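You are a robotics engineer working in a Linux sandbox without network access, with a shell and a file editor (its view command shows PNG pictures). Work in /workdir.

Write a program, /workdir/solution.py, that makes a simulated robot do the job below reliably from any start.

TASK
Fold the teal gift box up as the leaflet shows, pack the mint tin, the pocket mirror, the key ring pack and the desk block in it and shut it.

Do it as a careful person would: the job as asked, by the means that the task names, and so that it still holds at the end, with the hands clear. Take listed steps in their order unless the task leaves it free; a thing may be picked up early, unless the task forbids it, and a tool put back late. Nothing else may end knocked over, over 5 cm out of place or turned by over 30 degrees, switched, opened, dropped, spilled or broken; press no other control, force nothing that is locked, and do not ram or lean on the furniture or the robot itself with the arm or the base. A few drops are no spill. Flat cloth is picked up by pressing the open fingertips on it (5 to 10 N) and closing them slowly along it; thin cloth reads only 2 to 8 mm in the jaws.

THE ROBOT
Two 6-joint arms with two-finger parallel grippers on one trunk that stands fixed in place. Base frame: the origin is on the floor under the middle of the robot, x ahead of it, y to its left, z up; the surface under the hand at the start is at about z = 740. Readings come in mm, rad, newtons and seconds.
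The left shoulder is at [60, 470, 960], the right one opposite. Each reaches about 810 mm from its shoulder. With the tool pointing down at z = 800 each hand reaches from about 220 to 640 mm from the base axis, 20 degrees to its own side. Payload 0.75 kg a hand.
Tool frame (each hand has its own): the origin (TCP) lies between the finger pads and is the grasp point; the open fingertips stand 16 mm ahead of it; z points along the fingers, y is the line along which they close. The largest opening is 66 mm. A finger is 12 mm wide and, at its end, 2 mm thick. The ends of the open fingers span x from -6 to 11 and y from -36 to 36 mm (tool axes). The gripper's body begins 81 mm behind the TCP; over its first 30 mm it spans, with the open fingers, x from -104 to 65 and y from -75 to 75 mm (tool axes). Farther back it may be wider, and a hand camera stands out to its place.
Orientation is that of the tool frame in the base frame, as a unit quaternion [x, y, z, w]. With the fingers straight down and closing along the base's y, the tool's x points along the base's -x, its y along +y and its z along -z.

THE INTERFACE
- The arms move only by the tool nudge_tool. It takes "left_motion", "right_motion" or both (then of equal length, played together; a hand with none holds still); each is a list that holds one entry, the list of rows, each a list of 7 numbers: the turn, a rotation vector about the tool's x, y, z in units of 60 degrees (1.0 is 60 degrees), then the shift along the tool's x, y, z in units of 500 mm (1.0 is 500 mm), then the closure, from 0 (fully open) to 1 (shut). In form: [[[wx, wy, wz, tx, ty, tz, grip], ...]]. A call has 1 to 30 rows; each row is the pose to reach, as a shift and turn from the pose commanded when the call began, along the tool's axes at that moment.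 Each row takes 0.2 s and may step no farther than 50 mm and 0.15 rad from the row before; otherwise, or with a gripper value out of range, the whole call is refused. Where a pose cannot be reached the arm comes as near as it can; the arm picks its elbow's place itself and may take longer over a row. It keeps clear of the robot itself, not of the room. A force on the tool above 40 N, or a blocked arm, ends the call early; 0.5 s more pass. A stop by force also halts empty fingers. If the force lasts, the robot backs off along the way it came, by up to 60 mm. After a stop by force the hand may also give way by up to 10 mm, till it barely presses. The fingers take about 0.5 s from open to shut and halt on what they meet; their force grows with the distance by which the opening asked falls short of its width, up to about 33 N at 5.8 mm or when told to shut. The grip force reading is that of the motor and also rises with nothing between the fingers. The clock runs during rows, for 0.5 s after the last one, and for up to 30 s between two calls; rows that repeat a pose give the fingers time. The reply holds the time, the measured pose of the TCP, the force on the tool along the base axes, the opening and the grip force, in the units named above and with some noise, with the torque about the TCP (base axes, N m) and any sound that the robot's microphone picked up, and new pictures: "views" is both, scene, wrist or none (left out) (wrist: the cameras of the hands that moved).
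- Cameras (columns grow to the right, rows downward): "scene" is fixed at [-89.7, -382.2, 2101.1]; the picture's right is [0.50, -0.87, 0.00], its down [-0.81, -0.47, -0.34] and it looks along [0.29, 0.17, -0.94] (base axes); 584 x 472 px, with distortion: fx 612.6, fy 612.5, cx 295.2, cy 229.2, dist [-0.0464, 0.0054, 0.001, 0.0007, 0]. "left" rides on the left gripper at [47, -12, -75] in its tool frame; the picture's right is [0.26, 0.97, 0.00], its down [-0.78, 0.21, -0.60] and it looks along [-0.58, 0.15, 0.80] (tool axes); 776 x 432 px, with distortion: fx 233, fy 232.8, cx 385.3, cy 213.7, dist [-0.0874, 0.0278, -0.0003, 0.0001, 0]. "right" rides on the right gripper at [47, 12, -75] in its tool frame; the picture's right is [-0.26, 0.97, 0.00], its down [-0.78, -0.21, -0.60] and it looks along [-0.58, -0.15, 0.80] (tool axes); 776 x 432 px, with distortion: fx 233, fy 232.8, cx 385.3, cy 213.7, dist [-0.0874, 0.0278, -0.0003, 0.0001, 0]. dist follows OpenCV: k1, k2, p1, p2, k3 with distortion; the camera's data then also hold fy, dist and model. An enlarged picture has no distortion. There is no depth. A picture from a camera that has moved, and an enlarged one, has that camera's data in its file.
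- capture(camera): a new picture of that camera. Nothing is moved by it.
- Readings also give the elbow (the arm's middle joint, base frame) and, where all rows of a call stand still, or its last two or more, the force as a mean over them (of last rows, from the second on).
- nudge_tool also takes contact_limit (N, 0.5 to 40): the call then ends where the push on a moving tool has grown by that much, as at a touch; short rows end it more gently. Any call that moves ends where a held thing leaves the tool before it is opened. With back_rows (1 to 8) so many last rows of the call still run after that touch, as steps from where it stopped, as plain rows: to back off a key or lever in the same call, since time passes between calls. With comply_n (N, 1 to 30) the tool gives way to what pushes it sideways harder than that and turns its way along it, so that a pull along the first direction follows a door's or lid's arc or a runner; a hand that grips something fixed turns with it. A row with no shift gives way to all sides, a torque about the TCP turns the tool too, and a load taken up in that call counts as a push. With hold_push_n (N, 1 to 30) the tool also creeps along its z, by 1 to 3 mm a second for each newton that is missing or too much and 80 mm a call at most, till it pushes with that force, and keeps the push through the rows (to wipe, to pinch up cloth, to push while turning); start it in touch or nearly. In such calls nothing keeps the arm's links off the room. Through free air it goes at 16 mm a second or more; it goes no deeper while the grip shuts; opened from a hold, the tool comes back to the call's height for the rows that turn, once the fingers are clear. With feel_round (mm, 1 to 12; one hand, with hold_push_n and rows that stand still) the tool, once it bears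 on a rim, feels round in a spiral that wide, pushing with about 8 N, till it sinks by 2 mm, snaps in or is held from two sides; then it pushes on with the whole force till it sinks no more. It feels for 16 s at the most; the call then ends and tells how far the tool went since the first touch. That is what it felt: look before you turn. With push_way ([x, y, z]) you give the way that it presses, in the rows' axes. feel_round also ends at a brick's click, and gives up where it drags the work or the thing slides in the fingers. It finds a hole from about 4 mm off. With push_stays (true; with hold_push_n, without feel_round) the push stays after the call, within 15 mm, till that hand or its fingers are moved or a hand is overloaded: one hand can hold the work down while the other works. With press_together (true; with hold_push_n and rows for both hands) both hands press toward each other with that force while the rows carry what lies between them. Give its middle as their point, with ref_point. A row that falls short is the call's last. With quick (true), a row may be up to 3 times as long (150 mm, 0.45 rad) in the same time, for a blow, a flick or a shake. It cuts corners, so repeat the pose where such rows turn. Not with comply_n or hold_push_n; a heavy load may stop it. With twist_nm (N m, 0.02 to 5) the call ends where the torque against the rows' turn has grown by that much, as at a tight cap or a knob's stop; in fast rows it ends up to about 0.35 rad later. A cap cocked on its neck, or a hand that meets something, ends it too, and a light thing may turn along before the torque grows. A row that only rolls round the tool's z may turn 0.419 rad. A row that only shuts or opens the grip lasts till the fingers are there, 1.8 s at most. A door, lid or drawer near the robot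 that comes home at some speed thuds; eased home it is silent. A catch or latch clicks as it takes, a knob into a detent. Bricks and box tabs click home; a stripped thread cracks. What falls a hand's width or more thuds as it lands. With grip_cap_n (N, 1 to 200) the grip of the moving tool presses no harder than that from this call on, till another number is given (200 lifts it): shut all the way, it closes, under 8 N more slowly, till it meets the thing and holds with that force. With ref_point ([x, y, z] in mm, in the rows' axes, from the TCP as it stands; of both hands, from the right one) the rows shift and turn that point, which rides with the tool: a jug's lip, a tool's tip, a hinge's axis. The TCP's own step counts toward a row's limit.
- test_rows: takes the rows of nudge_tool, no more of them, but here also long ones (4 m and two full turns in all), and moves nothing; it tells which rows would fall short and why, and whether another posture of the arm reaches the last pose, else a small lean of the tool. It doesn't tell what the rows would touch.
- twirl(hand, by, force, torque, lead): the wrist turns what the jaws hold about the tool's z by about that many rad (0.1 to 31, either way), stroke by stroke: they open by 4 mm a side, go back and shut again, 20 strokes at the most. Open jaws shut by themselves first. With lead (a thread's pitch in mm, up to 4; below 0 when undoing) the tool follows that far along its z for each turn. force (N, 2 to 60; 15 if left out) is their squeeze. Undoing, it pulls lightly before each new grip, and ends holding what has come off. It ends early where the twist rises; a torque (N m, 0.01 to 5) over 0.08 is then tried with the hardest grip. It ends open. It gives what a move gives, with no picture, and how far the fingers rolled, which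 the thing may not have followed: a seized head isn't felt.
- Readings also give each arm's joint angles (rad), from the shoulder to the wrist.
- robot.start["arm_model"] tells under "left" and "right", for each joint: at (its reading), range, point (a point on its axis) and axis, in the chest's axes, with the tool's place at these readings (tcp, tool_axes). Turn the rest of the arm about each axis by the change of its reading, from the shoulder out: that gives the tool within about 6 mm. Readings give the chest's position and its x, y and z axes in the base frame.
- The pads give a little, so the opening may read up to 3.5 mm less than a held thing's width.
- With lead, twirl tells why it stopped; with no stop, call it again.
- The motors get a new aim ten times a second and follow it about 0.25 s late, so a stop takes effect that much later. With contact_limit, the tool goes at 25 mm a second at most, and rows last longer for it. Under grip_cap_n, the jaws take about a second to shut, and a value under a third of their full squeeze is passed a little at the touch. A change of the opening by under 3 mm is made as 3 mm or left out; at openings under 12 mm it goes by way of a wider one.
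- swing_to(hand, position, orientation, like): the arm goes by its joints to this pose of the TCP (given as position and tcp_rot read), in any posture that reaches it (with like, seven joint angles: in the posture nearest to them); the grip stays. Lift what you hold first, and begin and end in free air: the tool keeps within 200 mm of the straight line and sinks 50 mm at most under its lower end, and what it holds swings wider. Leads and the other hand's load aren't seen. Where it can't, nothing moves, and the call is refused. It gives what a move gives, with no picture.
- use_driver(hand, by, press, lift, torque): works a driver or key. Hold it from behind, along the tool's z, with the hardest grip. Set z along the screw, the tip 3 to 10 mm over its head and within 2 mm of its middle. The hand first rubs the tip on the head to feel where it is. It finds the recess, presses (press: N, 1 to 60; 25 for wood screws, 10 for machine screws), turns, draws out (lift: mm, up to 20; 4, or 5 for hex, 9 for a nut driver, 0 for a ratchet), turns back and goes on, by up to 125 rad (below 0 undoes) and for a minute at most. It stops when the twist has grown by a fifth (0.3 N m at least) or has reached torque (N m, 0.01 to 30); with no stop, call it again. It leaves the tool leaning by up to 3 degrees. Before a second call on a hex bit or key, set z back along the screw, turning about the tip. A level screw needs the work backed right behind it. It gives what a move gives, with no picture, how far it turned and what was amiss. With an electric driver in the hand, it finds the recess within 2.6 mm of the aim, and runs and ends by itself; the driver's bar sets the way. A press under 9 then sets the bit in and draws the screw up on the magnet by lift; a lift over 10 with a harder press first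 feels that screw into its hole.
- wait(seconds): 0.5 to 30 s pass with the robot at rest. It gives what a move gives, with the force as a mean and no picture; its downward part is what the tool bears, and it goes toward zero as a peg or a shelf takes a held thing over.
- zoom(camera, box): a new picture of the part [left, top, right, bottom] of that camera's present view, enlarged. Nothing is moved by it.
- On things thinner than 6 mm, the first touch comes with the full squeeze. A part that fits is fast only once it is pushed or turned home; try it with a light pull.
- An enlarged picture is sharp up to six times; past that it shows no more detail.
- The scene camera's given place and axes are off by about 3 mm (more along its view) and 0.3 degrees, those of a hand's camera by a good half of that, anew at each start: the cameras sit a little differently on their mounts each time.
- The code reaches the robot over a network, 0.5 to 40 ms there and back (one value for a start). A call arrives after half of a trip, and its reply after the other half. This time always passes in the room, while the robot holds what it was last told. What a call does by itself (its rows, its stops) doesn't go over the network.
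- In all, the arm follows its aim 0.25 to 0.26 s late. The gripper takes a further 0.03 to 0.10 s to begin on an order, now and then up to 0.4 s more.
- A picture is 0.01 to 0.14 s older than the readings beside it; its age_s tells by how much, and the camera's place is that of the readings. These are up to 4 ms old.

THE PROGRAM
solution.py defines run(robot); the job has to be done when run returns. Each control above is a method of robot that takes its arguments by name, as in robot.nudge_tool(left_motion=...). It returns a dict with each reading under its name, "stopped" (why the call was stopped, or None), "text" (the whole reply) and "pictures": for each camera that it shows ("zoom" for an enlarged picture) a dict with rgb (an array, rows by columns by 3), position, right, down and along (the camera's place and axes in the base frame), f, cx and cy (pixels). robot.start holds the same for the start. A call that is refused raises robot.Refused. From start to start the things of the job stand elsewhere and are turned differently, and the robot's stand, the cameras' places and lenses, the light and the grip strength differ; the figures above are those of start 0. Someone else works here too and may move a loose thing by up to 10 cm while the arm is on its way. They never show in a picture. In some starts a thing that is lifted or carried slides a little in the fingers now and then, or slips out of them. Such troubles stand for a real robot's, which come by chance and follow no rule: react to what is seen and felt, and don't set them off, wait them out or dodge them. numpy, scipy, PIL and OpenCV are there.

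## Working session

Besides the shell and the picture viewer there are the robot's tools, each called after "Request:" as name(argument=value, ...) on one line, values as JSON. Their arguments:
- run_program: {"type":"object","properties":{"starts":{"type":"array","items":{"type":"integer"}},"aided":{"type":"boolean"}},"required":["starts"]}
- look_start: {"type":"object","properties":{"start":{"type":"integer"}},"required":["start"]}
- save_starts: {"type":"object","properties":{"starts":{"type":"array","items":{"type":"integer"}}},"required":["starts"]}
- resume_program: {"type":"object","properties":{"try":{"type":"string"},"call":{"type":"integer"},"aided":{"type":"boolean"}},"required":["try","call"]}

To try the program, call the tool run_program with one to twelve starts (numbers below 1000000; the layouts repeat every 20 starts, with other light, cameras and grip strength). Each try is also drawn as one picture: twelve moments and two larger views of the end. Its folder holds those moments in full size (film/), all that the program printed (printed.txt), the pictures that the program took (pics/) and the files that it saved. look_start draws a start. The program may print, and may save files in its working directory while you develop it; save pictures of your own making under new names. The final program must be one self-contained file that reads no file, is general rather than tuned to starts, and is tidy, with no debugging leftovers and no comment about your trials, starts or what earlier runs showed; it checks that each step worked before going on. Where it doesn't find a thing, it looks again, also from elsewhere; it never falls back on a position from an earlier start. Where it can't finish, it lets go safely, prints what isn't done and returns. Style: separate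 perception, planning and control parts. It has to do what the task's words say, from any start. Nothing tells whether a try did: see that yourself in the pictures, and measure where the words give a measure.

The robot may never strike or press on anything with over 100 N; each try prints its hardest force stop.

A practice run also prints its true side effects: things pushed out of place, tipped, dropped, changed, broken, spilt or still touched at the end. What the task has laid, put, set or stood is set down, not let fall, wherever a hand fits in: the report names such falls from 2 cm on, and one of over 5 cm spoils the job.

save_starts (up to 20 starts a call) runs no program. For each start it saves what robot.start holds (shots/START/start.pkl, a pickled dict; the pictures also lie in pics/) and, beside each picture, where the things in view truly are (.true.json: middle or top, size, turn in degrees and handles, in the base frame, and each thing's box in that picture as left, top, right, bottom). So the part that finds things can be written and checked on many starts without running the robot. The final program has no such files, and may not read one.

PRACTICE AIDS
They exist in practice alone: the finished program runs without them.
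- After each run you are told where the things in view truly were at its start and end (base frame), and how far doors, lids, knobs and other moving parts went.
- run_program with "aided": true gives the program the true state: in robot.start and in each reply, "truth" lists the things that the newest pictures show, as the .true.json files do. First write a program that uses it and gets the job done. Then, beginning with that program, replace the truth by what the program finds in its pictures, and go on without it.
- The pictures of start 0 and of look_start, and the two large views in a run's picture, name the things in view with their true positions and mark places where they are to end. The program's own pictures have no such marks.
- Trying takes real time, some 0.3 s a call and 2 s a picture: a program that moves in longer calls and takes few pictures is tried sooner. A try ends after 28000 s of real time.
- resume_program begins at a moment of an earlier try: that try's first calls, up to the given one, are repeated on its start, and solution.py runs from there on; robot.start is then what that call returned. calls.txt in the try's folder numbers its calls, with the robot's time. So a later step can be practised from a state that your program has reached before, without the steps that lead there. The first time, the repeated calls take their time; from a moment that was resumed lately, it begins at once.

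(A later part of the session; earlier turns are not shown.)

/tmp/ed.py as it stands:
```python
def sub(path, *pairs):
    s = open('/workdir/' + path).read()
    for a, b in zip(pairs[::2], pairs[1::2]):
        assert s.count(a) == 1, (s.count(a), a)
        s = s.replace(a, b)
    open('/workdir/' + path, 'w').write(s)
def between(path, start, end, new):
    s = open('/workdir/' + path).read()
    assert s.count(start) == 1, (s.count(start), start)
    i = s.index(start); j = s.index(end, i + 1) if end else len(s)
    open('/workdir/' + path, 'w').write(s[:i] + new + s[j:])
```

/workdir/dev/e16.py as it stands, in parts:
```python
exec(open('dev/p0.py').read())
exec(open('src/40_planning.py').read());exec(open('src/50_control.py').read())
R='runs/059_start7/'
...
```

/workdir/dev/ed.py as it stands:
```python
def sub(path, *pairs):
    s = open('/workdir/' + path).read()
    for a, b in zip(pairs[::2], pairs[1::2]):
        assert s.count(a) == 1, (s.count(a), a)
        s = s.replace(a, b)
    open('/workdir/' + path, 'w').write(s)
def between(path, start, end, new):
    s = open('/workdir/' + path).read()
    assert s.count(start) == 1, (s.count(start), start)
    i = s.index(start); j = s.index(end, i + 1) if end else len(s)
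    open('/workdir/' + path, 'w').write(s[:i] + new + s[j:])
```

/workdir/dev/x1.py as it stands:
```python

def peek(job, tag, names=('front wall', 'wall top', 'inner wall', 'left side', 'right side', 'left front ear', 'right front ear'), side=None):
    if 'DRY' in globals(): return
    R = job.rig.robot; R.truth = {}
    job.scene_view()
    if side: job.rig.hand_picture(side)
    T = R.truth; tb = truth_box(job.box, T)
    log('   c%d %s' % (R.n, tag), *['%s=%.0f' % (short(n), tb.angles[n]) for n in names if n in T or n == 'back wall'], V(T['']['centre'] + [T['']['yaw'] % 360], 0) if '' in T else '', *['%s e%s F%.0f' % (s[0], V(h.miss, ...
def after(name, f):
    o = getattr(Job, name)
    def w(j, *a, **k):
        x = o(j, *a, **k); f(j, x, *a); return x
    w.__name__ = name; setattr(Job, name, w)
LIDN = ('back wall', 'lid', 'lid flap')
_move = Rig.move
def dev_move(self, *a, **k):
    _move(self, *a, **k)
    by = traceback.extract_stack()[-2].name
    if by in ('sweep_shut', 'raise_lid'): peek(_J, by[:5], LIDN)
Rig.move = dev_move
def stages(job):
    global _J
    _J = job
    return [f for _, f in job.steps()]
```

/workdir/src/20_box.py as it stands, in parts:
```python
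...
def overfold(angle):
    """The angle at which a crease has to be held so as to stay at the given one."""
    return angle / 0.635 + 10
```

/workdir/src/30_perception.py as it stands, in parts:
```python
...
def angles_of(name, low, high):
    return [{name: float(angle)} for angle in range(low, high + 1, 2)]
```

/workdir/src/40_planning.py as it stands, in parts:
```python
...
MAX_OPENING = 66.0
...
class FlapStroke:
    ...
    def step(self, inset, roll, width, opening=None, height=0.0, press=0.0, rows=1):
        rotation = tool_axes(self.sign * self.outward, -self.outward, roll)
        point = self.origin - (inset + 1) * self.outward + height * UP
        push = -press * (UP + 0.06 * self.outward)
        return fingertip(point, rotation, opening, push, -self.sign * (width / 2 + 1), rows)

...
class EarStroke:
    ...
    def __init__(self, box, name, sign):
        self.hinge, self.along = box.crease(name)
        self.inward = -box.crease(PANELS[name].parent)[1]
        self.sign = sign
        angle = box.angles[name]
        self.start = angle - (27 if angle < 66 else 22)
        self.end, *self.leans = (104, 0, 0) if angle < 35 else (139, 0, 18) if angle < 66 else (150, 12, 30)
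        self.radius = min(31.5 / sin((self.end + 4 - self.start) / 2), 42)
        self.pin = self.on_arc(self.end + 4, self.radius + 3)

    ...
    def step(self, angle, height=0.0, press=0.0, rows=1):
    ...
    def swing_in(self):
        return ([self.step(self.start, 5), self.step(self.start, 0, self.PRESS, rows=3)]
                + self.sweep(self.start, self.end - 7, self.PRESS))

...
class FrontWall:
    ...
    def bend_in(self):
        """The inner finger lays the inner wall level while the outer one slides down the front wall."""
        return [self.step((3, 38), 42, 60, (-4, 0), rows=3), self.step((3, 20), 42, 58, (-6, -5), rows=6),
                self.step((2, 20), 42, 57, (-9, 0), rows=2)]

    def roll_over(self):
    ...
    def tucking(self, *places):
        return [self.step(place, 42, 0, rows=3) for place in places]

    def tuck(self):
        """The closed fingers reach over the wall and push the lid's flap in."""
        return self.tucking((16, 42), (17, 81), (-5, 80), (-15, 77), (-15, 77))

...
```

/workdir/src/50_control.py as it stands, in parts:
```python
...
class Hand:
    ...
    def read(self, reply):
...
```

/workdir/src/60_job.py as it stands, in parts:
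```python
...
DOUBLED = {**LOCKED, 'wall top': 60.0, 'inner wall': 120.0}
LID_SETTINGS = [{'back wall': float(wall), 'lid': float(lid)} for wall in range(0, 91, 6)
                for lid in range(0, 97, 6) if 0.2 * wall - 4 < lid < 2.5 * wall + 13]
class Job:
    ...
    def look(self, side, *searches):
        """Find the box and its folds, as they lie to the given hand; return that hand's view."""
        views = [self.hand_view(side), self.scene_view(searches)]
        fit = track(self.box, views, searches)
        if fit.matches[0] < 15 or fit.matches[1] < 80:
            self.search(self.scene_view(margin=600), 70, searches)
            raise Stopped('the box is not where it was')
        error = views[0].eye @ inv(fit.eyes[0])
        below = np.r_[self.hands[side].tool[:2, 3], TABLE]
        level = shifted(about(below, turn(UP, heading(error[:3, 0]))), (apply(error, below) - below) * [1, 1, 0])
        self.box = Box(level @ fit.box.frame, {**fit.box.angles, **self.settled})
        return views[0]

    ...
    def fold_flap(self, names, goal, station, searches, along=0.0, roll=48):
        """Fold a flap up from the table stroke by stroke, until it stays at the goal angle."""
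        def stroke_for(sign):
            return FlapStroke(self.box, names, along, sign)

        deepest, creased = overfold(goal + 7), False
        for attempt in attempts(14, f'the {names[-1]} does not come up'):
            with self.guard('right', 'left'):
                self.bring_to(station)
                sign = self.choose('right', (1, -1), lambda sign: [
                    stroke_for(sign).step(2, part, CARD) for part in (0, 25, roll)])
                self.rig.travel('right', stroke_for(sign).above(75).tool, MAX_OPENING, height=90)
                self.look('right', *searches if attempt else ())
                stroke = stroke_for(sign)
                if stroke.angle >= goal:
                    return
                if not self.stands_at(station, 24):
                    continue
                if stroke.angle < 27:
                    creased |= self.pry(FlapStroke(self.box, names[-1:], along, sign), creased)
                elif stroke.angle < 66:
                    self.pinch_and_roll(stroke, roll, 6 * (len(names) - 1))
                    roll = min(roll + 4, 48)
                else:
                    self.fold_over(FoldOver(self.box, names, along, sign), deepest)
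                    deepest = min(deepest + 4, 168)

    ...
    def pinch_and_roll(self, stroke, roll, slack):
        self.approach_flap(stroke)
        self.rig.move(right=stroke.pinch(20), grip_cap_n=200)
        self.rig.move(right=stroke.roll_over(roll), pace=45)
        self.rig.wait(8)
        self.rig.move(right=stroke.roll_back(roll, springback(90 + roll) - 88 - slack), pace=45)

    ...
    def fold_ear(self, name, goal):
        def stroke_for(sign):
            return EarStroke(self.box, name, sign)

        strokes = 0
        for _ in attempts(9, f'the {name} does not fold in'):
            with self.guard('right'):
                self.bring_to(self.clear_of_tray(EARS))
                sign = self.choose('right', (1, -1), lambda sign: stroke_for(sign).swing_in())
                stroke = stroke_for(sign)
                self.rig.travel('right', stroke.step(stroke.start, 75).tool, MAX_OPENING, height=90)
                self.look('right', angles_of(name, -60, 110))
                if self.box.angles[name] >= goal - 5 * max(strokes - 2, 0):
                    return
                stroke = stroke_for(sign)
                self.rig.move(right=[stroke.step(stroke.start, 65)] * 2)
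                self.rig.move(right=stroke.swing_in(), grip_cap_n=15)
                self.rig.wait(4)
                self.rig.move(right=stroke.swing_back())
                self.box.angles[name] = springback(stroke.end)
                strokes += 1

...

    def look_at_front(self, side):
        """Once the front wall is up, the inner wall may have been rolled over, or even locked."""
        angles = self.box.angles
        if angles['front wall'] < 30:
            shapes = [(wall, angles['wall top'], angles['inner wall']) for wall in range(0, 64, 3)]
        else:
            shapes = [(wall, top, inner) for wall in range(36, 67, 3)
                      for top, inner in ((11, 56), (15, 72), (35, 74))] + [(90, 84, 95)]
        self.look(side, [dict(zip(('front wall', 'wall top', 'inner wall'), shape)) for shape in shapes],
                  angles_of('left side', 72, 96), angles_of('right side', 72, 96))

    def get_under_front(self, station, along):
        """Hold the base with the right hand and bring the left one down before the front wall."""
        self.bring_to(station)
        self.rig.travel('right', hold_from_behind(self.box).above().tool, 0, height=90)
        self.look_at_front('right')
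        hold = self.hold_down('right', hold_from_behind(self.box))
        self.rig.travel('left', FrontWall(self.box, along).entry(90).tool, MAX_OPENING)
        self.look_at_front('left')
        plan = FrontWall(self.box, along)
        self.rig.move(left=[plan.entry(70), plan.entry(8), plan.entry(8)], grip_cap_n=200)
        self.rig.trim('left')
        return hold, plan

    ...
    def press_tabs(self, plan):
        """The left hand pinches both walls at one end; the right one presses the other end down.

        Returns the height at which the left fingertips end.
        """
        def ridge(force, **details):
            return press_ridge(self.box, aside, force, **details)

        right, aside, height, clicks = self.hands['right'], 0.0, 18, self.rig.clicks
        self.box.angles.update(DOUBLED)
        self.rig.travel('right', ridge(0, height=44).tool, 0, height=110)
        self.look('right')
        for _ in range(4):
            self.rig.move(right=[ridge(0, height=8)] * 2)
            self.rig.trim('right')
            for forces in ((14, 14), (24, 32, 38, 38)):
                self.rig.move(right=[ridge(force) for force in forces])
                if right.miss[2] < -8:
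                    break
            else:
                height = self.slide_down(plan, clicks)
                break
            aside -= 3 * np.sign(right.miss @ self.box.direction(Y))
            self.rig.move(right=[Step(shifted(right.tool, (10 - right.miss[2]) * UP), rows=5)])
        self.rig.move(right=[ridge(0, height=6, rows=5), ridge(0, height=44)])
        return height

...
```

```bash
cd /workdir; cat > /tmp/e.py <<'E'
exec(open('dev/ed.py').read())
sub('src/40_planning.py',
"return self.tucking((16, 42), (17, 81), (-5, 80), (-15, 77), (-15, 77))",
"return self.tucking((26, 46), (28, 94), (3, 91), (-6, 83), (-15, 77), (-15, 77))",
'''        """The inner finger lays the inner wall level while the outer one slides down the front wall."""
        return [self.step((3, 38), 42, 60, (-4, 0), rows=3), self.step((3, 20), 42, 58, (-6, -5), rows=6),
                self.step((2, 20), 42, 57, (-9, 0), rows=2)]
''',
'''        """The inner finger rises over the inner wall's edge and lays that wall level,
        while the outer one slides down the front wall."""
        return [self.step((3, 42), 50, MAX_OPENING, (-4, 0), rows=4), self.step((3, 33), 48, 60, (-5, -2), rows=4),
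                self.step((3, 20), 43, 57, (-6, -5), rows=5), self.step((2, 20), 42, 57, (-9, 0), rows=2)]
''',
"self.start = angle - (27 if angle < 66 else 22)","self.start = angle - (29 if angle < 0 else 27 if angle < 66 else 22)",
"return ([self.step(self.start, 5), self.step(self.start, 0, self.PRESS, rows=3)]",
"return ([self.step(self.start, 5, rows=5), self.step(self.start, 0, self.PRESS, rows=3)]")
sub('src/60_job.py',
"if fit.matches[0] < 15 or fit.matches[1] < 80:","if fit.matches[0] < 15 or max(fit.matches) < 80:",
"self.look('right', angles_of(name, -60, 110))","self.look('right', angles_of(name, -60, 110 if strokes else -10))",
'''LID_SETTINGS = [''','''FRONT_SETTINGS = [dict(zip(('front wall', 'wall top', 'inner wall'), angles)) for angles in
                  [(wall, 12, 55) for wall in range(0, 70, 3)] + [(90, 84, 95)] +
                  [(wall, top, 73) for wall in range(36, 70, 3) for top in (15, 35)]]
LID_SETTINGS = [''',
"        self.look_at_front('right')\n","        self.look('right')\n",
'''        deepest, creased = overfold(goal + 7), False
''','''        deepest, creased, rolls = overfold(goal + 7), False, 0
''',
'''                elif stroke.angle < 66:
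                    self.pinch_and_roll(stroke, roll, 6 * (len(names) - 1))
                    roll = min(roll + 4, 48)
''','''                elif stroke.angle < min(70 - 4 * rolls, 66):
                    self.pinch_and_roll(stroke, min(roll + 4 * rolls, 48), 6 * (len(names) - 1))
                    rolls = min(rolls + 1, 3)
''')
between('src/60_job.py','    def look_at_front(self, side):','    def get_under_front','''    def look_at_front(self):
        self.look('left', FRONT_SETTINGS, angles_of('left side', 72, 96), angles_of('right side', 72, 96))

''')
s=open('src/60_job.py').read().replace("self.look_at_front('left')","self.look_at_front()");open('src/60_job.py','w').write(s)
E
python3 /tmp/e.py; dev/b.sh dev/x1.py; for s in 1 8; do timeout 250 python3 dev/dry.py $s 2>&1 | tail -3; done
```

```text
1 sim 952 ['\n', 'DONE\n']
8 sim 950 ['\n', 'DONE\n']
```

Request:
run_program(starts=[21,23,20,22,25,36,38,11,28,19,35,34], aided=true)

```text
start 21: the program ran to its end; ended at 1777 s after 904 calls; force stops 0; side effects: none; picture: runs/068_start21/film.png
truly, at the start (base frame, mm): teal gift box middle [315.0, -196.0, 741.0], turned 167.0 degrees; mint tin middle [298.0, 160.0, 752.0], turned -87.0 degrees; teal gift box inside top [315.0, -198.0, 743.0], turned 167.0 degrees; pocket mirror middle [402.0, 80.0, 752.0], turned -70.0 degrees; key ring pack middle [400.0, 162.0, 752.0], turned -93.0 degrees; desk block middle [298.0, 80.0, 752.0], turned -94.0 degrees; order tray middle [350.0, 120.0, 744.0], turned -90.0 degrees; teal gift box front wall middle [344.0, -73.0, 741.0], turned to -0.0 degrees (shut 90.0, open 0.0); teal gift box wall top middle [350.0, -45.0, 741.0], turned to -0.0 degrees (shut 90.0, open 0.0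); teal gift box inner wall middle [356.0, -18.0, 741.0], turned to 0.0 degrees (shut 90.0, open 0.0); teal gift box right front ear middle [225.0, -45.0, 741.0], turned to -0.0 degrees (shut 90.0, open 0.0); teal gift box right side middle [197.0, -169.0, 741.0], turned to 0.0 degrees (shut 90.0, open 0.0); teal gift box left front ear middle [462.0, -99.0, 741.0], turned to -0.0 degrees (shut 90.0, open 0.0); teal gift box left side middle [434.0, -224.0, 741.0], turned to 0.0 degrees (shut 90.0, open 0.0); teal gift box back wall middle [287.0, -320.0, 741.0], turned to -0.0 degrees (shut 90.0, open 0.0); gift box leaflet middle [620.0, -192.0, 873.0], turned -89.0 degrees
truly, at the end (base frame, mm): teal gift box middle [345.0, -175.0, 741.0], turned -170.0 degrees; mint tin middle [377.0, -112.0, 751.0], turned -170.0 degrees; teal gift box inside top [346.0, -177.0, 743.0], turned -170.0 degrees; pocket mirror middle [385.0, -190.0, 751.0], turned -90.0 degrees; key ring pack middle [300.0, -132.0, 751.0], turned -171.0 degrees; desk block middle [311.0, -208.0, 751.0], turned -81.0 degrees; teal gift box wall top middle [328.0, -78.0, 792.0], turned to 86.8 degrees (shut 90.0, open 0.0); teal gift box front wall middle [328.0, -75.0, 767.0], turned to 89.4 degrees (shut 90.0, open 0.0); teal gift box inner wall middle [329.0, -82.0, 767.0], turned to 92.3 degrees (shut 90.0, open 0.0); order tray middle [350.0, 121.0, 744.0], turned -90.0 degrees; teal gift box lid middle [365.0, -288.0, 875.0], turned to 51.3 degrees (shut 90.0, open 0.0); teal gift box right side middle [250.0, -192.0, 767.0], turned to 89.1 degrees (shut 90.0, open 0.0); teal gift box left side middle [441.0, -159.0, 767.0], turned to 89.1 degrees (shut 90.0, open 0.0); teal gift box back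 wall middle [365.0, -291.0, 761.0], turned to 50.3 degrees (shut 90.0, open 0.0); teal gift box right lid wing middle [271.0, -284.0, 874.0], turned to 90.6 degrees (shut 90.0, open 0.0); teal gift box left lid wing middle [451.0, -252.0, 874.0], turned to 91.7 degrees (shut 90.0, open 0.0)
truly, parts that move: teal gift box front wall turns from 90 (shut) to 0 (open) degrees: -0 at the start, -0.1 to 90.7 on the way, 89.4 at the end; teal gift box wall top turns from 90 (shut) to 0 (open) degrees: -0 at the start, -1 to 90.8 on the way, 86.8 at the end; teal gift box inner wall turns from 90 (shut) to 0 (open) degrees: 0 at the start, 0 to 123.1 on the way, 92.3 at the end; teal gift box right front ear turns from 90 (shut) to 0 (open) degrees: -0 at the start, -42.2 to 143.5 on the way, 89.6 at the end; teal gift box right side turns from 90 (shut) to 0 (open) degrees: 0 at the start, 0 to 150.1 on the way, 89.1 at the end; teal gift box left front ear turns from 90 (shut) to 0 (open) degrees: -0 at the start, -51.8 to 137.3 on the way, 89.6 at the end; teal gift box left side turns from 90 (shut) to 0 (open) degrees: 0 at the start, 0 to 153.1 on the way, 89.1 at the end; teal gift box back wall turns from 90 (shut) to 0 (open) degrees: -0 at the start, -0.7 to 90.8 on the way, 50.3 at the end

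start 23: the program ran to its end; ended at 1840 s after 923 calls; force stops 1, the hardest at 40 N; side effects: none; picture: runs/068_start23/film.png
truly, at the start (base frame, mm): teal gift box middle [319.0, -169.0, 741.0], turned 170.0 degrees; mint tin middle [348.0, 263.0, 752.0], turned -100.0 degrees; teal gift box inside top [319.0, -171.0, 743.0], turned 170.0 degrees; pocket mirror middle [431.0, 161.0, 752.0], turned -83.0 degrees; key ring pack middle [448.0, 242.0, 752.0], turned -106.0 degrees; desk block middle [330.0, 185.0, 752.0], turned -107.0 degrees; teal gift box front wall middle [340.0, -44.0, 741.0], turned to -0.0 degrees (shut 90.0, open 0.0); order tray middle [390.0, 212.0, 744.0], turned -103.0 degrees; teal gift box wall top middle [345.0, -16.0, 741.0], turned to -0.0 degrees (shut 90.0, open 0.0); white printed t-shirt middle [436.0, 466.0, 764.0], its own corners (two of the hem, then the upper outer ends) [[429.0, 495.0, 741.0], [417.0, 473.0, 741.0], [459.0, 416.0, 741.0], [356.0, 482.0, 747.0]], the middle of its top edge [497.0, 466.0, 750.0], 23% lying open; teal gift box left side middle [439.0, -189.0, 741.0], turned to 0.0 degrees (shut 90.0, open 0.0); teal gift box right side middle [199.0, -148.0, 741.0], turned to 0.0 degrees (shut 90.0, open 0.0); teal gift box inner wall middle [349.0, 12.0, 741.0], turned to 0.0 degrees (shut 90.0, open 0.0); teal gift box left front ear middle [460.0, -64.0, 741.0], turned to -0.0 degrees (shut 90.0, open 0.0); teal gift box right front ear middle [220.0, -23.0, 741.0], turned to -0.0 degrees (shut 90.0, open 0.0); teal gift box back wall middle [298.0, -294.0, 741.0], turned to -0.0 degrees (shut 90.0, open 0.0)
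truly, at the end (base frame, mm): teal gift box middle [349.0, -182.0, 741.0], turned -169.0 degrees; mint tin middle [379.0, -121.0, 751.0], turned -172.0 degrees; teal gift box inside top [349.0, -184.0, 743.0], turned -169.0 degrees; pocket mirror middle [385.0, -198.0, 751.0], turned -129.0 degrees; key ring pack middle [301.0, -138.0, 751.0], turned -170.0 degrees; desk block middle [313.0, -213.0, 751.0], turned -79.0 degrees; teal gift box wall top middle [330.0, -85.0, 792.0], turned to 90.1 degrees (shut 90.0, open 0.0); teal gift box front wall middle [329.0, -82.0, 767.0], turned to 89.4 degrees (shut 90.0, open 0.0); teal gift box inner wall middle [330.0, -89.0, 767.0], turned to 89.1 degrees (shut 90.0, open 0.0); teal gift box lid middle [371.0, -296.0, 875.0], turned to 50.6 degrees (shut 90.0, open 0.0); teal gift box right side middle [254.0, -201.0, 767.0], turned to 89.6 degrees (shut 90.0, open 0.0); teal gift box left side middle [444.0, -163.0, 767.0], turned to 89.5 degrees (shut 90.0, open 0.0); teal gift box back wall middle [372.0, -298.0, 761.0], turned to 49.8 degrees (shut 90.0, open 0.0); teal gift box right lid wing middle [278.0, -294.0, 875.0], turned to 92.6 degrees (shut 90.0, open 0.0); teal gift box left lid wing middle [457.0, -259.0, 875.0], turned to 92.8 degrees (shut 90.0, open 0.0); order tray middle [389.0, 215.0, 744.0], turned -104.0 degrees
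truly, parts that move: teal gift box front wall turns from 90 (shut) to 0 (open) degrees: -0 at the start, -0.1 to 90.7 on the way, 89.4 at the end; teal gift box wall top turns from 90 (shut) to 0 (open) degrees: -0 at the start, -0.6 to 94.9 on the way, 90.1 at the end; teal gift box left side turns from 90 (shut) to 0 (open) degrees: 0 at the start, 0 to 157.2 on the way, 89.5 at the end; teal gift box right side turns from 90 (shut) to 0 (open) degrees: 0 at the start, 0 to 146.9 on the way, 89.6 at the end; teal gift box inner wall turns from 90 (shut) to 0 (open) degrees: 0 at the start, 0 to 122.6 on the way, 89.1 at the end; teal gift box left front ear turns from 90 (shut) to 0 (open) degrees: -0 at the start, -66.8 to 136.2 on the way, 89.6 at the end; teal gift box right front ear turns from 90 (shut) to 0 (open) degrees: -0 at the start, -28.6 to 146.3 on the way, 89.6 at the end; teal gift box back wall turns from 90 (shut) to 0 (open) degrees: -0 at the start, -1.5 to 90.9 on the way, 49.8 at the end

start 20: the program ran to its end; ended at 1794 s after 916 calls; force stops 1, the hardest at 40 N; side effects: none; picture: runs/068_start20/film.png
truly, at the start (base frame, mm): teal gift box middle [296.0, -215.0, 741.0], turned -175.0 degrees; mint tin middle [404.0, 89.0, 752.0], turned 54.0 degrees; teal gift box inside top [296.0, -217.0, 743.0], turned -175.0 degrees; pocket mirror middle [372.0, 216.0, 752.0], turned 71.0 degrees; key ring pack middle [323.0, 151.0, 752.0], turned 48.0 degrees; desk block middle [453.0, 151.0, 752.0], turned 47.0 degrees; order tray middle [388.0, 152.0, 744.0], turned 51.0 degrees; teal gift box left side middle [417.0, -204.0, 741.0], turned to 0.0 degrees (shut 90.0, open 0.0); teal gift box left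 front ear middle [406.0, -77.0, 741.0], turned to -0.0 degrees (shut 90.0, open 0.0); teal gift box front wall middle [285.0, -89.0, 741.0], turned to -0.0 degrees (shut 90.0, open 0.0); teal gift box wall top middle [283.0, -60.0, 741.0], turned to -0.0 degrees (shut 90.0, open 0.0); teal gift box inner wall middle [280.0, -33.0, 741.0], turned to 0.0 degrees (shut 90.0, open 0.0); teal gift box left back ear middle [428.0, -330.0, 741.0], turned to 0.0 degrees (shut 90.0, open 0.0); teal gift box back wall middle [307.0, -341.0, 741.0], turned to -0.0 degrees (shut 90.0, open 0.0); teal gift box right side middle [175.0, -226.0, 741.0], turned to 0.0 degrees (shut 90.0, open 0.0); white printed t-shirt middle [436.0, 415.0, 764.0], its own corners (two of the hem, then the upper outer ends) [[429.0, 445.0, 741.0], [417.0, 423.0, 741.0], [460.0, 366.0, 741.0], [356.0, 431.0, 747.0]], the middle of its top edge [497.0, 416.0, 750.0], 23% lying open
truly, at the end (base frame, mm): teal gift box middle [346.0, -188.0, 741.0], turned -170.0 degrees; mint tin middle [379.0, -125.0, 751.0], turned 6.0 degrees; teal gift box inside top [346.0, -190.0, 743.0], turned -170.0 degrees; pocket mirror middle [384.0, -198.0, 751.0], turned 53.0 degrees; key ring pack middle [300.0, -143.0, 751.0], turned 9.0 degrees; desk block middle [311.0, -215.0, 751.0], turned 10.0 degrees; teal gift box wall top middle [329.0, -91.0, 792.0], turned to 85.8 degrees (shut 90.0, open 0.0); teal gift box front wall middle [328.0, -88.0, 767.0], turned to 89.4 degrees (shut 90.0, open 0.0); teal gift box inner wall middle [329.0, -95.0, 767.0], turned to 93.3 degrees (shut 90.0, open 0.0); teal gift box right front ear middle [262.0, -103.0, 767.0], turned to 89.6 degrees (shut 90.0, open 0.0);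 order tray middle [385.0, 148.0, 744.0], turned 52.0 degrees; teal gift box lid middle [363.0, -290.0, 874.0], turned to 53.5 degrees (shut 90.0, open 0.0); teal gift box left side middle [441.0, -172.0, 767.0], turned to 89.1 degrees (shut 90.0, open 0.0); teal gift box right side middle [250.0, -205.0, 767.0], turned to 89.1 degrees (shut 90.0, open 0.0); teal gift box back wall middle [366.0, -303.0, 762.0], turned to 53.4 degrees (shut 90.0, open 0.0); teal gift box right lid wing middle [270.0, -286.0, 872.0], turned to 92.5 degrees (shut 90.0, open 0.0)
truly, parts that move: teal gift box left side turns from 90 (shut) to 0 (open) degrees: 0 at the start, 0 to 151.4 on the way, 89.1 at the end; teal gift box left front ear turns from 90 (shut) to 0 (open) degrees: -0 at the start, -47 to 136.2 on the way, 89.6 at the end; teal gift box front wall turns from 90 (shut) to 0 (open) degrees: -0 at the start, -0.7 to 90.7 on the way, 89.4 at the end; teal gift box wall top turns from 90 (shut) to 0 (open) degrees: -0 at the start, -0.8 to 90.7 on the way, 85.8 at the end; teal gift box inner wall turns from 90 (shut) to 0 (open) degrees: 0 at the start, 0 to 122.3 on the way, 93.3 at the end; teal gift box left back ear turns from 90 (shut) to 0 (open) degrees: 0 at the start, -46.9 to 172 on the way, 89.8 at the end; teal gift box back wall turns from 90 (shut) to 0 (open) degrees: -0 at the start, -0.8 to 90.8 on the way, 53.4 at the end; teal gift box right side turns from 90 (shut) to 0 (open) degrees: 0 at the start, 0 to 152.5 on the way, 89.1 at the end

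start 22: the program ran to its end; ended at 1738 s after 850 calls; force stops 0; side effects: none; picture: runs/068_start22/film.png
truly, at the start (base frame, mm): teal gift box middle [350.0, -127.0, 741.0], turned 167.0 degrees; mint tin middle [372.0, 222.0, 752.0], turned -30.0 degrees; teal gift box inside top [350.0, -129.0, 743.0], turned 167.0 degrees; pocket mirror middle [496.0, 267.0, 752.0], turned -13.0 degrees; key ring pack middle [425.0, 309.0, 752.0], turned -36.0 degrees; desk block middle [440.0, 179.0, 752.0], turned -37.0 degrees; teal gift box front wall middle [378.0, -3.0, 741.0], turned to -0.0 degrees (shut 90.0, open 0.0); teal gift box wall top middle [385.0, 24.0, 741.0], turned to -0.0 degrees (shut 90.0, open 0.0); teal gift box right side middle [231.0, -100.0, 741.0], turned to 0.0 degrees (shut 90.0, open 0.0); teal gift box right front ear middle [260.0, 24.0, 741.0], turned to -0.0 degrees (shut 90.0, open 0.0); teal gift box inner wall middle [391.0, 51.0, 741.0], turned to 0.0 degrees (shut 90.0, open 0.0); teal gift box left side middle [469.0, -154.0, 741.0], turned to 0.0 degrees (shut 90.0, open 0.0); teal gift box left front ear middle [497.0, -30.0, 741.0], turned to -0.0 degrees (shut 90.0, open 0.0); order tray middle [434.0, 244.0, 744.0], turned -33.0 degrees; teal gift box back wall middle [322.0, -251.0, 741.0], turned to -0.0 degrees (shut 90.0, open 0.0); teal gift box right back ear middle [203.0, -223.0, 741.0], turned to 0.0 degrees (shut 90.0, open 0.0)
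truly, at the end (base frame, mm): teal gift box middle [345.0, -175.0, 741.0], turned -170.0 degrees; mint tin middle [374.0, -117.0, 751.0], turned 10.0 degrees; teal gift box inside top [345.0, -177.0, 743.0], turned -170.0 degrees; pocket mirror middle [383.0, -197.0, 751.0], turned -62.0 degrees; key ring pack middle [297.0, -140.0, 751.0], turned -172.0 degrees; desk block middle [310.0, -213.0, 751.0], turned -81.0 degrees; teal gift box wall top middle [328.0, -78.0, 792.0], turned to 90.4 degrees (shut 90.0, open 0.0); teal gift box front wall middle [328.0, -75.0, 767.0], turned to 89.4 degrees (shut 90.0, open 0.0); teal gift box inner wall middle [329.0, -82.0, 767.0], turned to 88.8 degrees (shut 90.0, open 0.0); teal gift box right front ear middle [262.0, -89.0, 767.0], turned to 89.6 degrees (shut 90.0, open 0.0); teal gift box right side middle [249.0, -191.0, 767.0], turned to 89.5 degrees (shut 90.0, open 0.0); teal gift box left side middle [440.0, -159.0, 767.0], turned to 89.5 degrees (shut 90.0, open 0.0); teal gift box lid flap middle [354.0, -232.0, 972.0], turned to 58.4 degrees (shut 90.0, open 0.0); teal gift box right lid wing middle [269.0, -274.0, 872.0], turned to 93.3 degrees (shut 90.0, open 0.0); teal gift box lid middle [362.0, -279.0, 874.0], turned to 53.0 degrees (shut 90.0, open 0.0); teal gift box left lid wing middle [449.0, -244.0, 872.0], turned to 90.2 degrees (shut 90.0, open 0.0)
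truly, parts that move: teal gift box front wall turns from 90 (shut) to 0 (open) degrees: -0 at the start, -0.1 to 90.7 on the way, 89.4 at the end; teal gift box wall top turns from 90 (shut) to 0 (open) degrees: -0 at the start, -0.2 to 94.9 on the way, 90.4 at the end; teal gift box right side turns from 90 (shut) to 0 (open) degrees: 0 at the start, 0 to 147.2 on the way, 89.5 at the end; teal gift box right front ear turns from 90 (shut) to 0 (open) degrees: -0 at the start, -29.7 to 145.2 on the way, 89.6 at the end; teal gift box inner wall turns from 90 (shut) to 0 (open) degrees: 0 at the start, 0 to 123.1 on the way, 88.8 at the end; teal gift box left side turns from 90 (shut) to 0 (open) degrees: 0 at the start, 0 to 157.4 on the way, 89.5 at the end; teal gift box left front ear turns from 90 (shut) to 0 (open) degrees: -0 at the start, -67.3 to 136.5 on the way, 89.6 at the end; teal gift box back wall turns from 90 (shut) to 0 (open) degrees: -0 at the start, -1.2 to 90.9 on the way, 53.2 at the end

start 25: the program ran to its end; ended at 1699 s after 862 calls; force stops 2, the hardest at 42 N; side effects: none; picture: runs/068_start25/film.png
truly, at the start (base frame, mm): teal gift box middle [289.0, -190.0, 741.0], turned 169.0 degrees; mint tin middle [298.0, 210.0, 752.0], turned -87.0 degrees; teal gift box inside top [289.0, -192.0, 743.0], turned 169.0 degrees; pocket mirror middle [402.0, 130.0, 752.0], turned -70.0 degrees; key ring pack middle [400.0, 212.0, 752.0], turned -93.0 degrees; desk block middle [298.0, 130.0, 752.0], turned -94.0 degrees; order tray middle [350.0, 170.0, 744.0], turned -90.0 degrees; teal gift box inner wall middle [323.0, -10.0, 741.0], turned to 0.0 degrees (shut 90.0, open 0.0); teal gift box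 front wall middle [312.0, -66.0, 741.0], turned to -0.0 degrees (shut 90.0, open 0.0); teal gift box wall top middle [318.0, -38.0, 741.0], turned to -0.0 degrees (shut 90.0, open 0.0); teal gift box left side middle [409.0, -212.0, 741.0], turned to 0.0 degrees (shut 90.0, open 0.0); teal gift box left front ear middle [432.0, -87.0, 741.0], turned to -0.0 degrees (shut 90.0, open 0.0); teal gift box right side middle [170.0, -168.0, 741.0], turned to 0.0 degrees (shut 90.0, open 0.0); teal gift box right front ear middle [193.0, -43.0, 741.0], turned to -0.0 degrees (shut 90.0, open 0.0); teal gift box back wall middle [266.0, -315.0, 741.0], turned to -0.0 degrees (shut 90.0, open 0.0); teal gift box left back ear middle [386.0, -337.0, 741.0], turned to 0.0 degrees (shut 90.0, open 0.0)
truly, at the end (base frame, mm): teal gift box middle [363.0, -171.0, 741.0], turned -170.0 degrees; mint tin middle [392.0, -109.0, 751.0], turned -171.0 degrees; teal gift box inside top [364.0, -172.0, 743.0], turned -170.0 degrees; pocket mirror middle [401.0, -191.0, 751.0], turned -92.0 degrees; key ring pack middle [314.0, -128.0, 751.0], turned -171.0 degrees; desk block middle [327.0, -200.0, 751.0], turned -79.0 degrees; teal gift box wall top middle [347.0, -73.0, 792.0], turned to 89.1 degrees (shut 90.0, open 0.0); teal gift box front wall middle [346.0, -70.0, 767.0], turned to 89.4 degrees (shut 90.0, open 0.0); teal gift box inner wall middle [347.0, -77.0, 767.0], turned to 90.1 degrees (shut 90.0, open 0.0); teal gift box right side middle [268.0, -187.0, 767.0], turned to 89.6 degrees (shut 90.0, open 0.0); teal gift box left side middle [459.0, -154.0, 767.0], turned to 89.4 degrees (shut 90.0, open 0.0); teal gift box right lid wing middle [288.0, -269.0, 872.0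], turned to 93.6 degrees (shut 90.0, open 0.0); teal gift box lid flap middle [373.0, -227.0, 972.0], turned to 57.3 degrees (shut 90.0, open 0.0); teal gift box lid middle [381.0, -273.0, 874.0], turned to 53.4 degrees (shut 90.0, open 0.0); teal gift box left lid wing middle [468.0, -238.0, 872.0], turned to 92.7 degrees (shut 90.0, open 0.0); teal gift box right back ear middle [312.0, -279.0, 767.0], turned to 90.3 degrees (shut 90.0, open 0.0)
truly, parts that move: teal gift box inner wall turns from 90 (shut) to 0 (open) degrees: 0 at the start, 0 to 123.3 on the way, 90.1 at the end; teal gift box front wall turns from 90 (shut) to 0 (open) degrees: -0 at the start, -0.1 to 91 on the way, 89.4 at the end; teal gift box wall top turns from 90 (shut) to 0 (open) degrees: -0 at the start, -0.1 to 94.5 on the way, 89.1 at the end; teal gift box left side turns from 90 (shut) to 0 (open) degrees: 0 at the start, 0 to 146.2 on the way, 89.4 at the end; teal gift box left front ear turns from 90 (shut) to 0 (open) degrees: -0 at the start, -27.8 to 137.1 on the way, 89.6 at the end; teal gift box right side turns from 90 (shut) to 0 (open) degrees: 0 at the start, 0 to 148.9 on the way, 89.6 at the end; teal gift box right front ear turns from 90 (shut) to 0 (open) degrees: -0 at the start, -38.3 to 138.1 on the way, 89.6 at the end; teal gift box back wall turns from 90 (shut) to 0 (open) degrees: -0 at the start, -0.6 to 90.9 on the way, 53.1 at the end

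start 36: the program ran to its end; ended at 1691 s after 848 calls; force stops 1, the hardest at 40 N; side effects: none; picture: runs/068_start36/film.png
truly, at the start (base frame, mm): teal gift box middle [347.0, -155.0, 741.0], turned 168.0 degrees; mint tin middle [359.0, 265.0, 752.0], turned -170.0 degrees; teal gift box inside top [347.0, -157.0, 743.0], turned 168.0 degrees; pocket mirror middle [292.0, 153.0, 752.0], turned -153.0 degrees; key ring pack middle [373.0, 164.0, 752.0], turned -176.0 degrees; desk block middle [280.0, 256.0, 752.0], turned -177.0 degrees; teal gift box front wall middle [374.0, -31.0, 741.0], turned to -0.0 degrees (shut 90.0, open 0.0); teal gift box wall top middle [379.0, -3.0, 741.0], turned to -0.0 degrees (shut 90.0, open 0.0); white printed t-shirt middle [436.0, 465.0, 764.0], its own corners (two of the hem, then the upper outer ends) [[429.0, 495.0, 741.0], [417.0, 473.0, 741.0], [460.0, 416.0, 741.0], [356.0, 481.0, 747.0]], the middle of its top edge [497.0, 466.0, 750.0], 23% lying open; teal gift box inner wall middle [385.0, 24.0, 741.0], turned to 0.0 degrees (shut 90.0, open 0.0); teal gift box right front ear middle [255.0, -5.0, 741.0], turned to -0.0 degrees (shut 90.0, open 0.0); teal gift box right side middle [228.0, -130.0, 741.0], turned to 0.0 degrees (shut 90.0, open 0.0); teal gift box left front ear middle [492.0, -56.0, 741.0], turned to -0.0 degrees (shut 90.0, open 0.0); teal gift box left side middle [466.0, -181.0, 741.0], turned to 0.0 degrees (shut 90.0, open 0.0); order tray middle [326.0, 209.0, 744.0], turned -173.0 degrees; teal gift box back wall middle [320.0, -279.0, 741.0], turned to -0.0 degrees (shut 90.0, open 0.0)
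truly, at the end (base frame, mm): teal gift box middle [348.0, -178.0, 741.0], turned -171.0 degrees; mint tin middle [381.0, -117.0, 751.0], turned -170.0 degrees; teal gift box inside top [348.0, -180.0, 743.0], turned -171.0 degrees; pocket mirror middle [384.0, -182.0, 751.0], turned -173.0 degrees; key ring pack middle [307.0, -138.0, 751.0], turned -170.0 degrees; desk block middle [315.0, -212.0, 751.0], turned -171.0 degrees; teal gift box wall top middle [332.0, -81.0, 792.0], turned to 89.1 degrees (shut 90.0, open 0.0); teal gift box front wall middle [332.0, -78.0, 767.0], turned to 89.4 degrees (shut 90.0, open 0.0); teal gift box inner wall middle [333.0, -85.0, 767.0], turned to 90.1 degrees (shut 90.0, open 0.0); teal gift box right side middle [252.0, -193.0, 767.0], turned to 89.6 degrees (shut 90.0, open 0.0); teal gift box left side middle [443.0, -163.0, 767.0], turned to 89.3 degrees (shut 90.0, open 0.0); teal gift box lid middle [364.0, -281.0, 874.0], turned to 53.2 degrees (shut 90.0, open 0.0); teal gift box lid flap middle [356.0, -235.0, 973.0], turned to 55.2 degrees (shut 90.0, open 0.0); teal gift box right lid wing middle [270.0, -276.0, 872.0], turned to 91.8 degrees (shut 90.0, open 0.0); teal gift box left lid wing middle [451.0, -247.0, 872.0], turned to 92.2 degrees (shut 90.0, open 0.0); teal gift box right back ear middle [295.0, -285.0, 767.0], turned to 91.3 degrees (shut 90.0, open 0.0)
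truly, parts that move: teal gift box front wall turns from 90 (shut) to 0 (open) degrees: -0 at the start, -0.1 to 90.7 on the way, 89.4 at the end; teal gift box wall top turns from 90 (shut) to 0 (open) degrees: -0 at the start, -0.2 to 94.6 on the way, 89.1 at the end; teal gift box inner wall turns from 90 (shut) to 0 (open) degrees: 0 at the start, 0 to 124 on the way, 90.1 at the end; teal gift box right front ear turns from 90 (shut) to 0 (open) degrees: -0 at the start, -40.2 to 145.8 on the way, 89.6 at the end; teal gift box right side turns from 90 (shut) to 0 (open) degrees: 0 at the start, 0 to 149.5 on the way, 89.6 at the end; teal gift box left front ear turns from 90 (shut) to 0 (open) degrees: -0 at the start, -45.6 to 137.3 on the way, 89.6 at the end; teal gift box left side turns from 90 (shut) to 0 (open) degrees: 0 at the start, 0 to 151 on the way, 89.3 at the end; teal gift box back wall turns from 90 (shut) to 0 (open) degrees: -0 at the start, -1.6 to 91 on the way, 53.3 at the end

start 38: the program ran to its end; ended at 1714 s after 867 calls; force stops 1, the hardest at 40 N; side effects: none; picture: runs/068_start38/film.png
truly, at the start (base frame, mm): teal gift box middle [305.0, -254.0, 741.0], turned 178.0 degrees; mint tin middle [349.0, 107.0, 752.0], turned -11.0 degrees; teal gift box inside top [305.0, -256.0, 743.0], turned 178.0 degrees; pocket mirror middle [451.0, 190.0, 752.0], turned 6.0 degrees; key ring pack middle [371.0, 207.0, 752.0], turned -17.0 degrees; desk block middle [426.0, 89.0, 752.0], turned -18.0 degrees; teal gift box left side middle [426.0, -258.0, 741.0], turned to 0.0 degrees (shut 90.0, open 0.0); teal gift box front wall middle [309.0, -128.0, 741.0], turned to -0.0 degrees (shut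 90.0, open 0.0); teal gift box left front ear middle [431.0, -131.0, 741.0], turned to -0.0 degrees (shut 90.0, open 0.0); teal gift box wall top middle [310.0, -99.0, 741.0], turned to -0.0 degrees (shut 90.0, open 0.0); order tray middle [400.0, 148.0, 744.0], turned -14.0 degrees; teal gift box inner wall middle [311.0, -71.0, 741.0], turned to 0.0 degrees (shut 90.0, open 0.0); teal gift box right side middle [183.0, -250.0, 741.0], turned to 0.0 degrees (shut 90.0, open 0.0); teal gift box left back ear middle [422.0, -384.0, 741.0], turned to 0.0 degrees (shut 90.0, open 0.0); teal gift box back wall middle [301.0, -381.0, 741.0], turned to -0.0 degrees (shut 90.0, open 0.0); teal gift box right front ear middle [188.0, -123.0, 741.0], turned to -0.0 degrees (shut 90.0, open 0.0)
truly, at the end (base frame, mm): teal gift box middle [350.0, -174.0, 741.0], turned -169.0 degrees; mint tin middle [377.0, -116.0, 751.0], turned 10.0 degrees; teal gift box inside top [350.0, -176.0, 743.0], turned -169.0 degrees; pocket mirror middle [385.0, -188.0, 751.0], turned -43.0 degrees; key ring pack middle [300.0, -127.0, 751.0], turned 10.0 degrees; desk block middle [315.0, -208.0, 751.0], turned -80.0 degrees; teal gift box wall top middle [331.0, -77.0, 792.0], turned to 90.4 degrees (shut 90.0, open 0.0); teal gift box front wall middle [331.0, -74.0, 767.0], turned to 89.4 degrees (shut 90.0, open 0.0); teal gift box inner wall middle [332.0, -81.0, 767.0], turned to 88.8 degrees (shut 90.0, open 0.0); teal gift box right side middle [254.0, -192.0, 767.0], turned to 89.5 degrees (shut 90.0, open 0.0); teal gift box left side middle [445.0, -156.0, 767.0], turned to 89.5 degrees (shut 90.0, open 0.0); teal gift box lid flap middle [360.0, -230.0, 973.0], turned to 55.7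 degrees (shut 90.0, open 0.0); teal gift box lid middle [369.0, -276.0, 874.0], turned to 53.1 degrees (shut 90.0, open 0.0); teal gift box left lid wing middle [454.0, -240.0, 872.0], turned to 93.1 degrees (shut 90.0, open 0.0); teal gift box right back ear middle [300.0, -283.0, 767.0], turned to 90.3 degrees (shut 90.0, open 0.0); teal gift box left back ear middle [435.0, -258.0, 767.0], turned to 90.0 degrees (shut 90.0, open 0.0)
truly, parts that move: teal gift box left side turns from 90 (shut) to 0 (open) degrees: 0 at the start, 0 to 149 on the way, 89.5 at the end; teal gift box front wall turns from 90 (shut) to 0 (open) degrees: -0 at the start, -0.2 to 91.5 on the way, 89.4 at the end; teal gift box left front ear turns from 90 (shut) to 0 (open) degrees: -0 at the start, -37.4 to 138 on the way, 89.6 at the end; teal gift box wall top turns from 90 (shut) to 0 (open) degrees: -0 at the start, -0.1 to 95 on the way, 90.4 at the end; teal gift box inner wall turns from 90 (shut) to 0 (open) degrees: 0 at the start, 0 to 123.3 on the way, 88.8 at the end; teal gift box right side turns from 90 (shut) to 0 (open) degrees: 0 at the start, 0 to 147.5 on the way, 89.5 at the end; teal gift box left back ear turns from 90 (shut) to 0 (open) degrees: 0 at the start, -37.4 to 166.7 on the way, 90 at the end; teal gift box back wall turns from 90 (shut) to 0 (open) degrees: -0 at the start, -1.1 to 90.9 on the way, 53.3 at the end

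start 11: the program ran to its end; ended at 1692 s after 852 calls; force stops 0; side effects: none; picture: runs/068_start11/film.png
truly, at the start (base frame, mm): teal gift box middle [404.0, -222.0, 741.0], turned 163.0 degrees; mint tin middle [385.0, 153.0, 752.0], turned -77.0 degrees; teal gift box inside top [403.0, -223.0, 743.0], turned 163.0 degrees; pocket mirror middle [502.0, 93.0, 752.0], turned -60.0 degrees; key ring pack middle [485.0, 173.0, 752.0], turned -83.0 degrees; desk block middle [399.0, 74.0, 752.0], turned -84.0 degrees; order tray middle [443.0, 123.0, 744.0], turned -80.0 degrees; teal gift box right side middle [288.0, -185.0, 741.0], turned to 0.0 degrees (shut 90.0, open 0.0); teal gift box front wall middle [442.0, -101.0, 741.0], turned to -0.0 degrees (shut 90.0, open 0.0); teal gift box right front ear middle [326.0, -64.0, 741.0], turned to -0.0 degrees (shut 90.0, open 0.0); teal gift box wall top middle [451.0, -74.0, 741.0], turned to -0.0 degrees (shut 90.0, open 0.0); teal gift box back wall middle [366.0, -343.0, 741.0], turned to -0.0 degrees (shut 90.0, open 0.0); teal gift box inner wall middle [459.0, -47.0, 741.0], turned to 0.0 degrees (shut 90.0, open 0.0); teal gift box left side middle [520.0, -258.0, 741.0], turned to 0.0 degrees (shut 90.0, open 0.0); teal gift box right back ear middle [250.0, -306.0, 741.0], turned to 0.0 degrees (shut 90.0, open 0.0); teal gift box left front ear middle [558.0, -137.0, 741.0], turned to -0.0 degrees (shut 90.0, open 0.0)
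truly, at the end (base frame, mm): teal gift box middle [357.0, -175.0, 741.0], turned -169.0 degrees; mint tin middle [387.0, -114.0, 751.0], turned -171.0 degrees; teal gift box inside top [358.0, -176.0, 743.0], turned -169.0 degrees; pocket mirror middle [393.0, -187.0, 751.0], turned -79.0 degrees; key ring pack middle [307.0, -128.0, 751.0], turned -171.0 degrees; desk block middle [324.0, -204.0, 751.0], turned -81.0 degrees; teal gift box wall top middle [339.0, -78.0, 792.0], turned to 89.6 degrees (shut 90.0, open 0.0); teal gift box front wall middle [338.0, -75.0, 767.0], turned to 89.4 degrees (shut 90.0, open 0.0); teal gift box inner wall middle [339.0, -82.0, 767.0], turned to 89.6 degrees (shut 90.0, open 0.0); teal gift box right side middle [262.0, -193.0, 767.0], turned to 89.6 degrees (shut 90.0, open 0.0); teal gift box left side middle [452.0, -156.0, 767.0], turned to 89.5 degrees (shut 90.0, open 0.0); teal gift box right lid wing middle [283.0, -274.0, 872.0], turned to 92.4 degrees (shut 90.0, open 0.0); teal gift box lid middle [377.0, -277.0, 874.0], turned to 53.3 degrees (shut 90.0, open 0.0); teal gift box lid flap middle [368.0, -231.0, 973.0], turned to 56.7 degrees (shut 90.0, open 0.0); teal gift box left lid wing middle [462.0, -240.0, 872.0], turned to 94.1 degrees (shut 90.0, open 0.0); teal gift box right back ear middle [308.0, -284.0, 767.0], turned to 90.6 degrees (shut 90.0, open 0.0)
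truly, parts that move: teal gift box right side turns from 90 (shut) to 0 (open) degrees: 0 at the start, 0 to 148.3 on the way, 89.6 at the end; teal gift box front wall turns from 90 (shut) to 0 (open) degrees: -0 at the start, -0.1 to 91 on the way, 89.4 at the end; teal gift box right front ear turns from 90 (shut) to 0 (open) degrees: -0 at the start, -34.7 to 138.5 on the way, 89.6 at the end; teal gift box wall top turns from 90 (shut) to 0 (open) degrees: -0 at the start, -0.2 to 94.9 on the way, 89.6 at the end; teal gift box back wall turns from 90 (shut) to 0 (open) degrees: -0 at the start, -1 to 90.9 on the way, 53.2 at the end; teal gift box inner wall turns from 90 (shut) to 0 (open) degrees: 0 at the start, 0 to 123.5 on the way, 89.6 at the end; teal gift box left side turns from 90 (shut) to 0 (open) degrees: 0 at the start, 0 to 151.8 on the way, 89.5 at the end; teal gift box right back ear turns from 90 (shut) to 0 (open) degrees: 0 at the start, -34.7 to 172 on the way, 90.6 at the end

start 28: the program ran to its end; ended at 1746 s after 887 calls; force stops 1, the hardest at 41 N; side effects: none; picture: runs/068_start28/film.png
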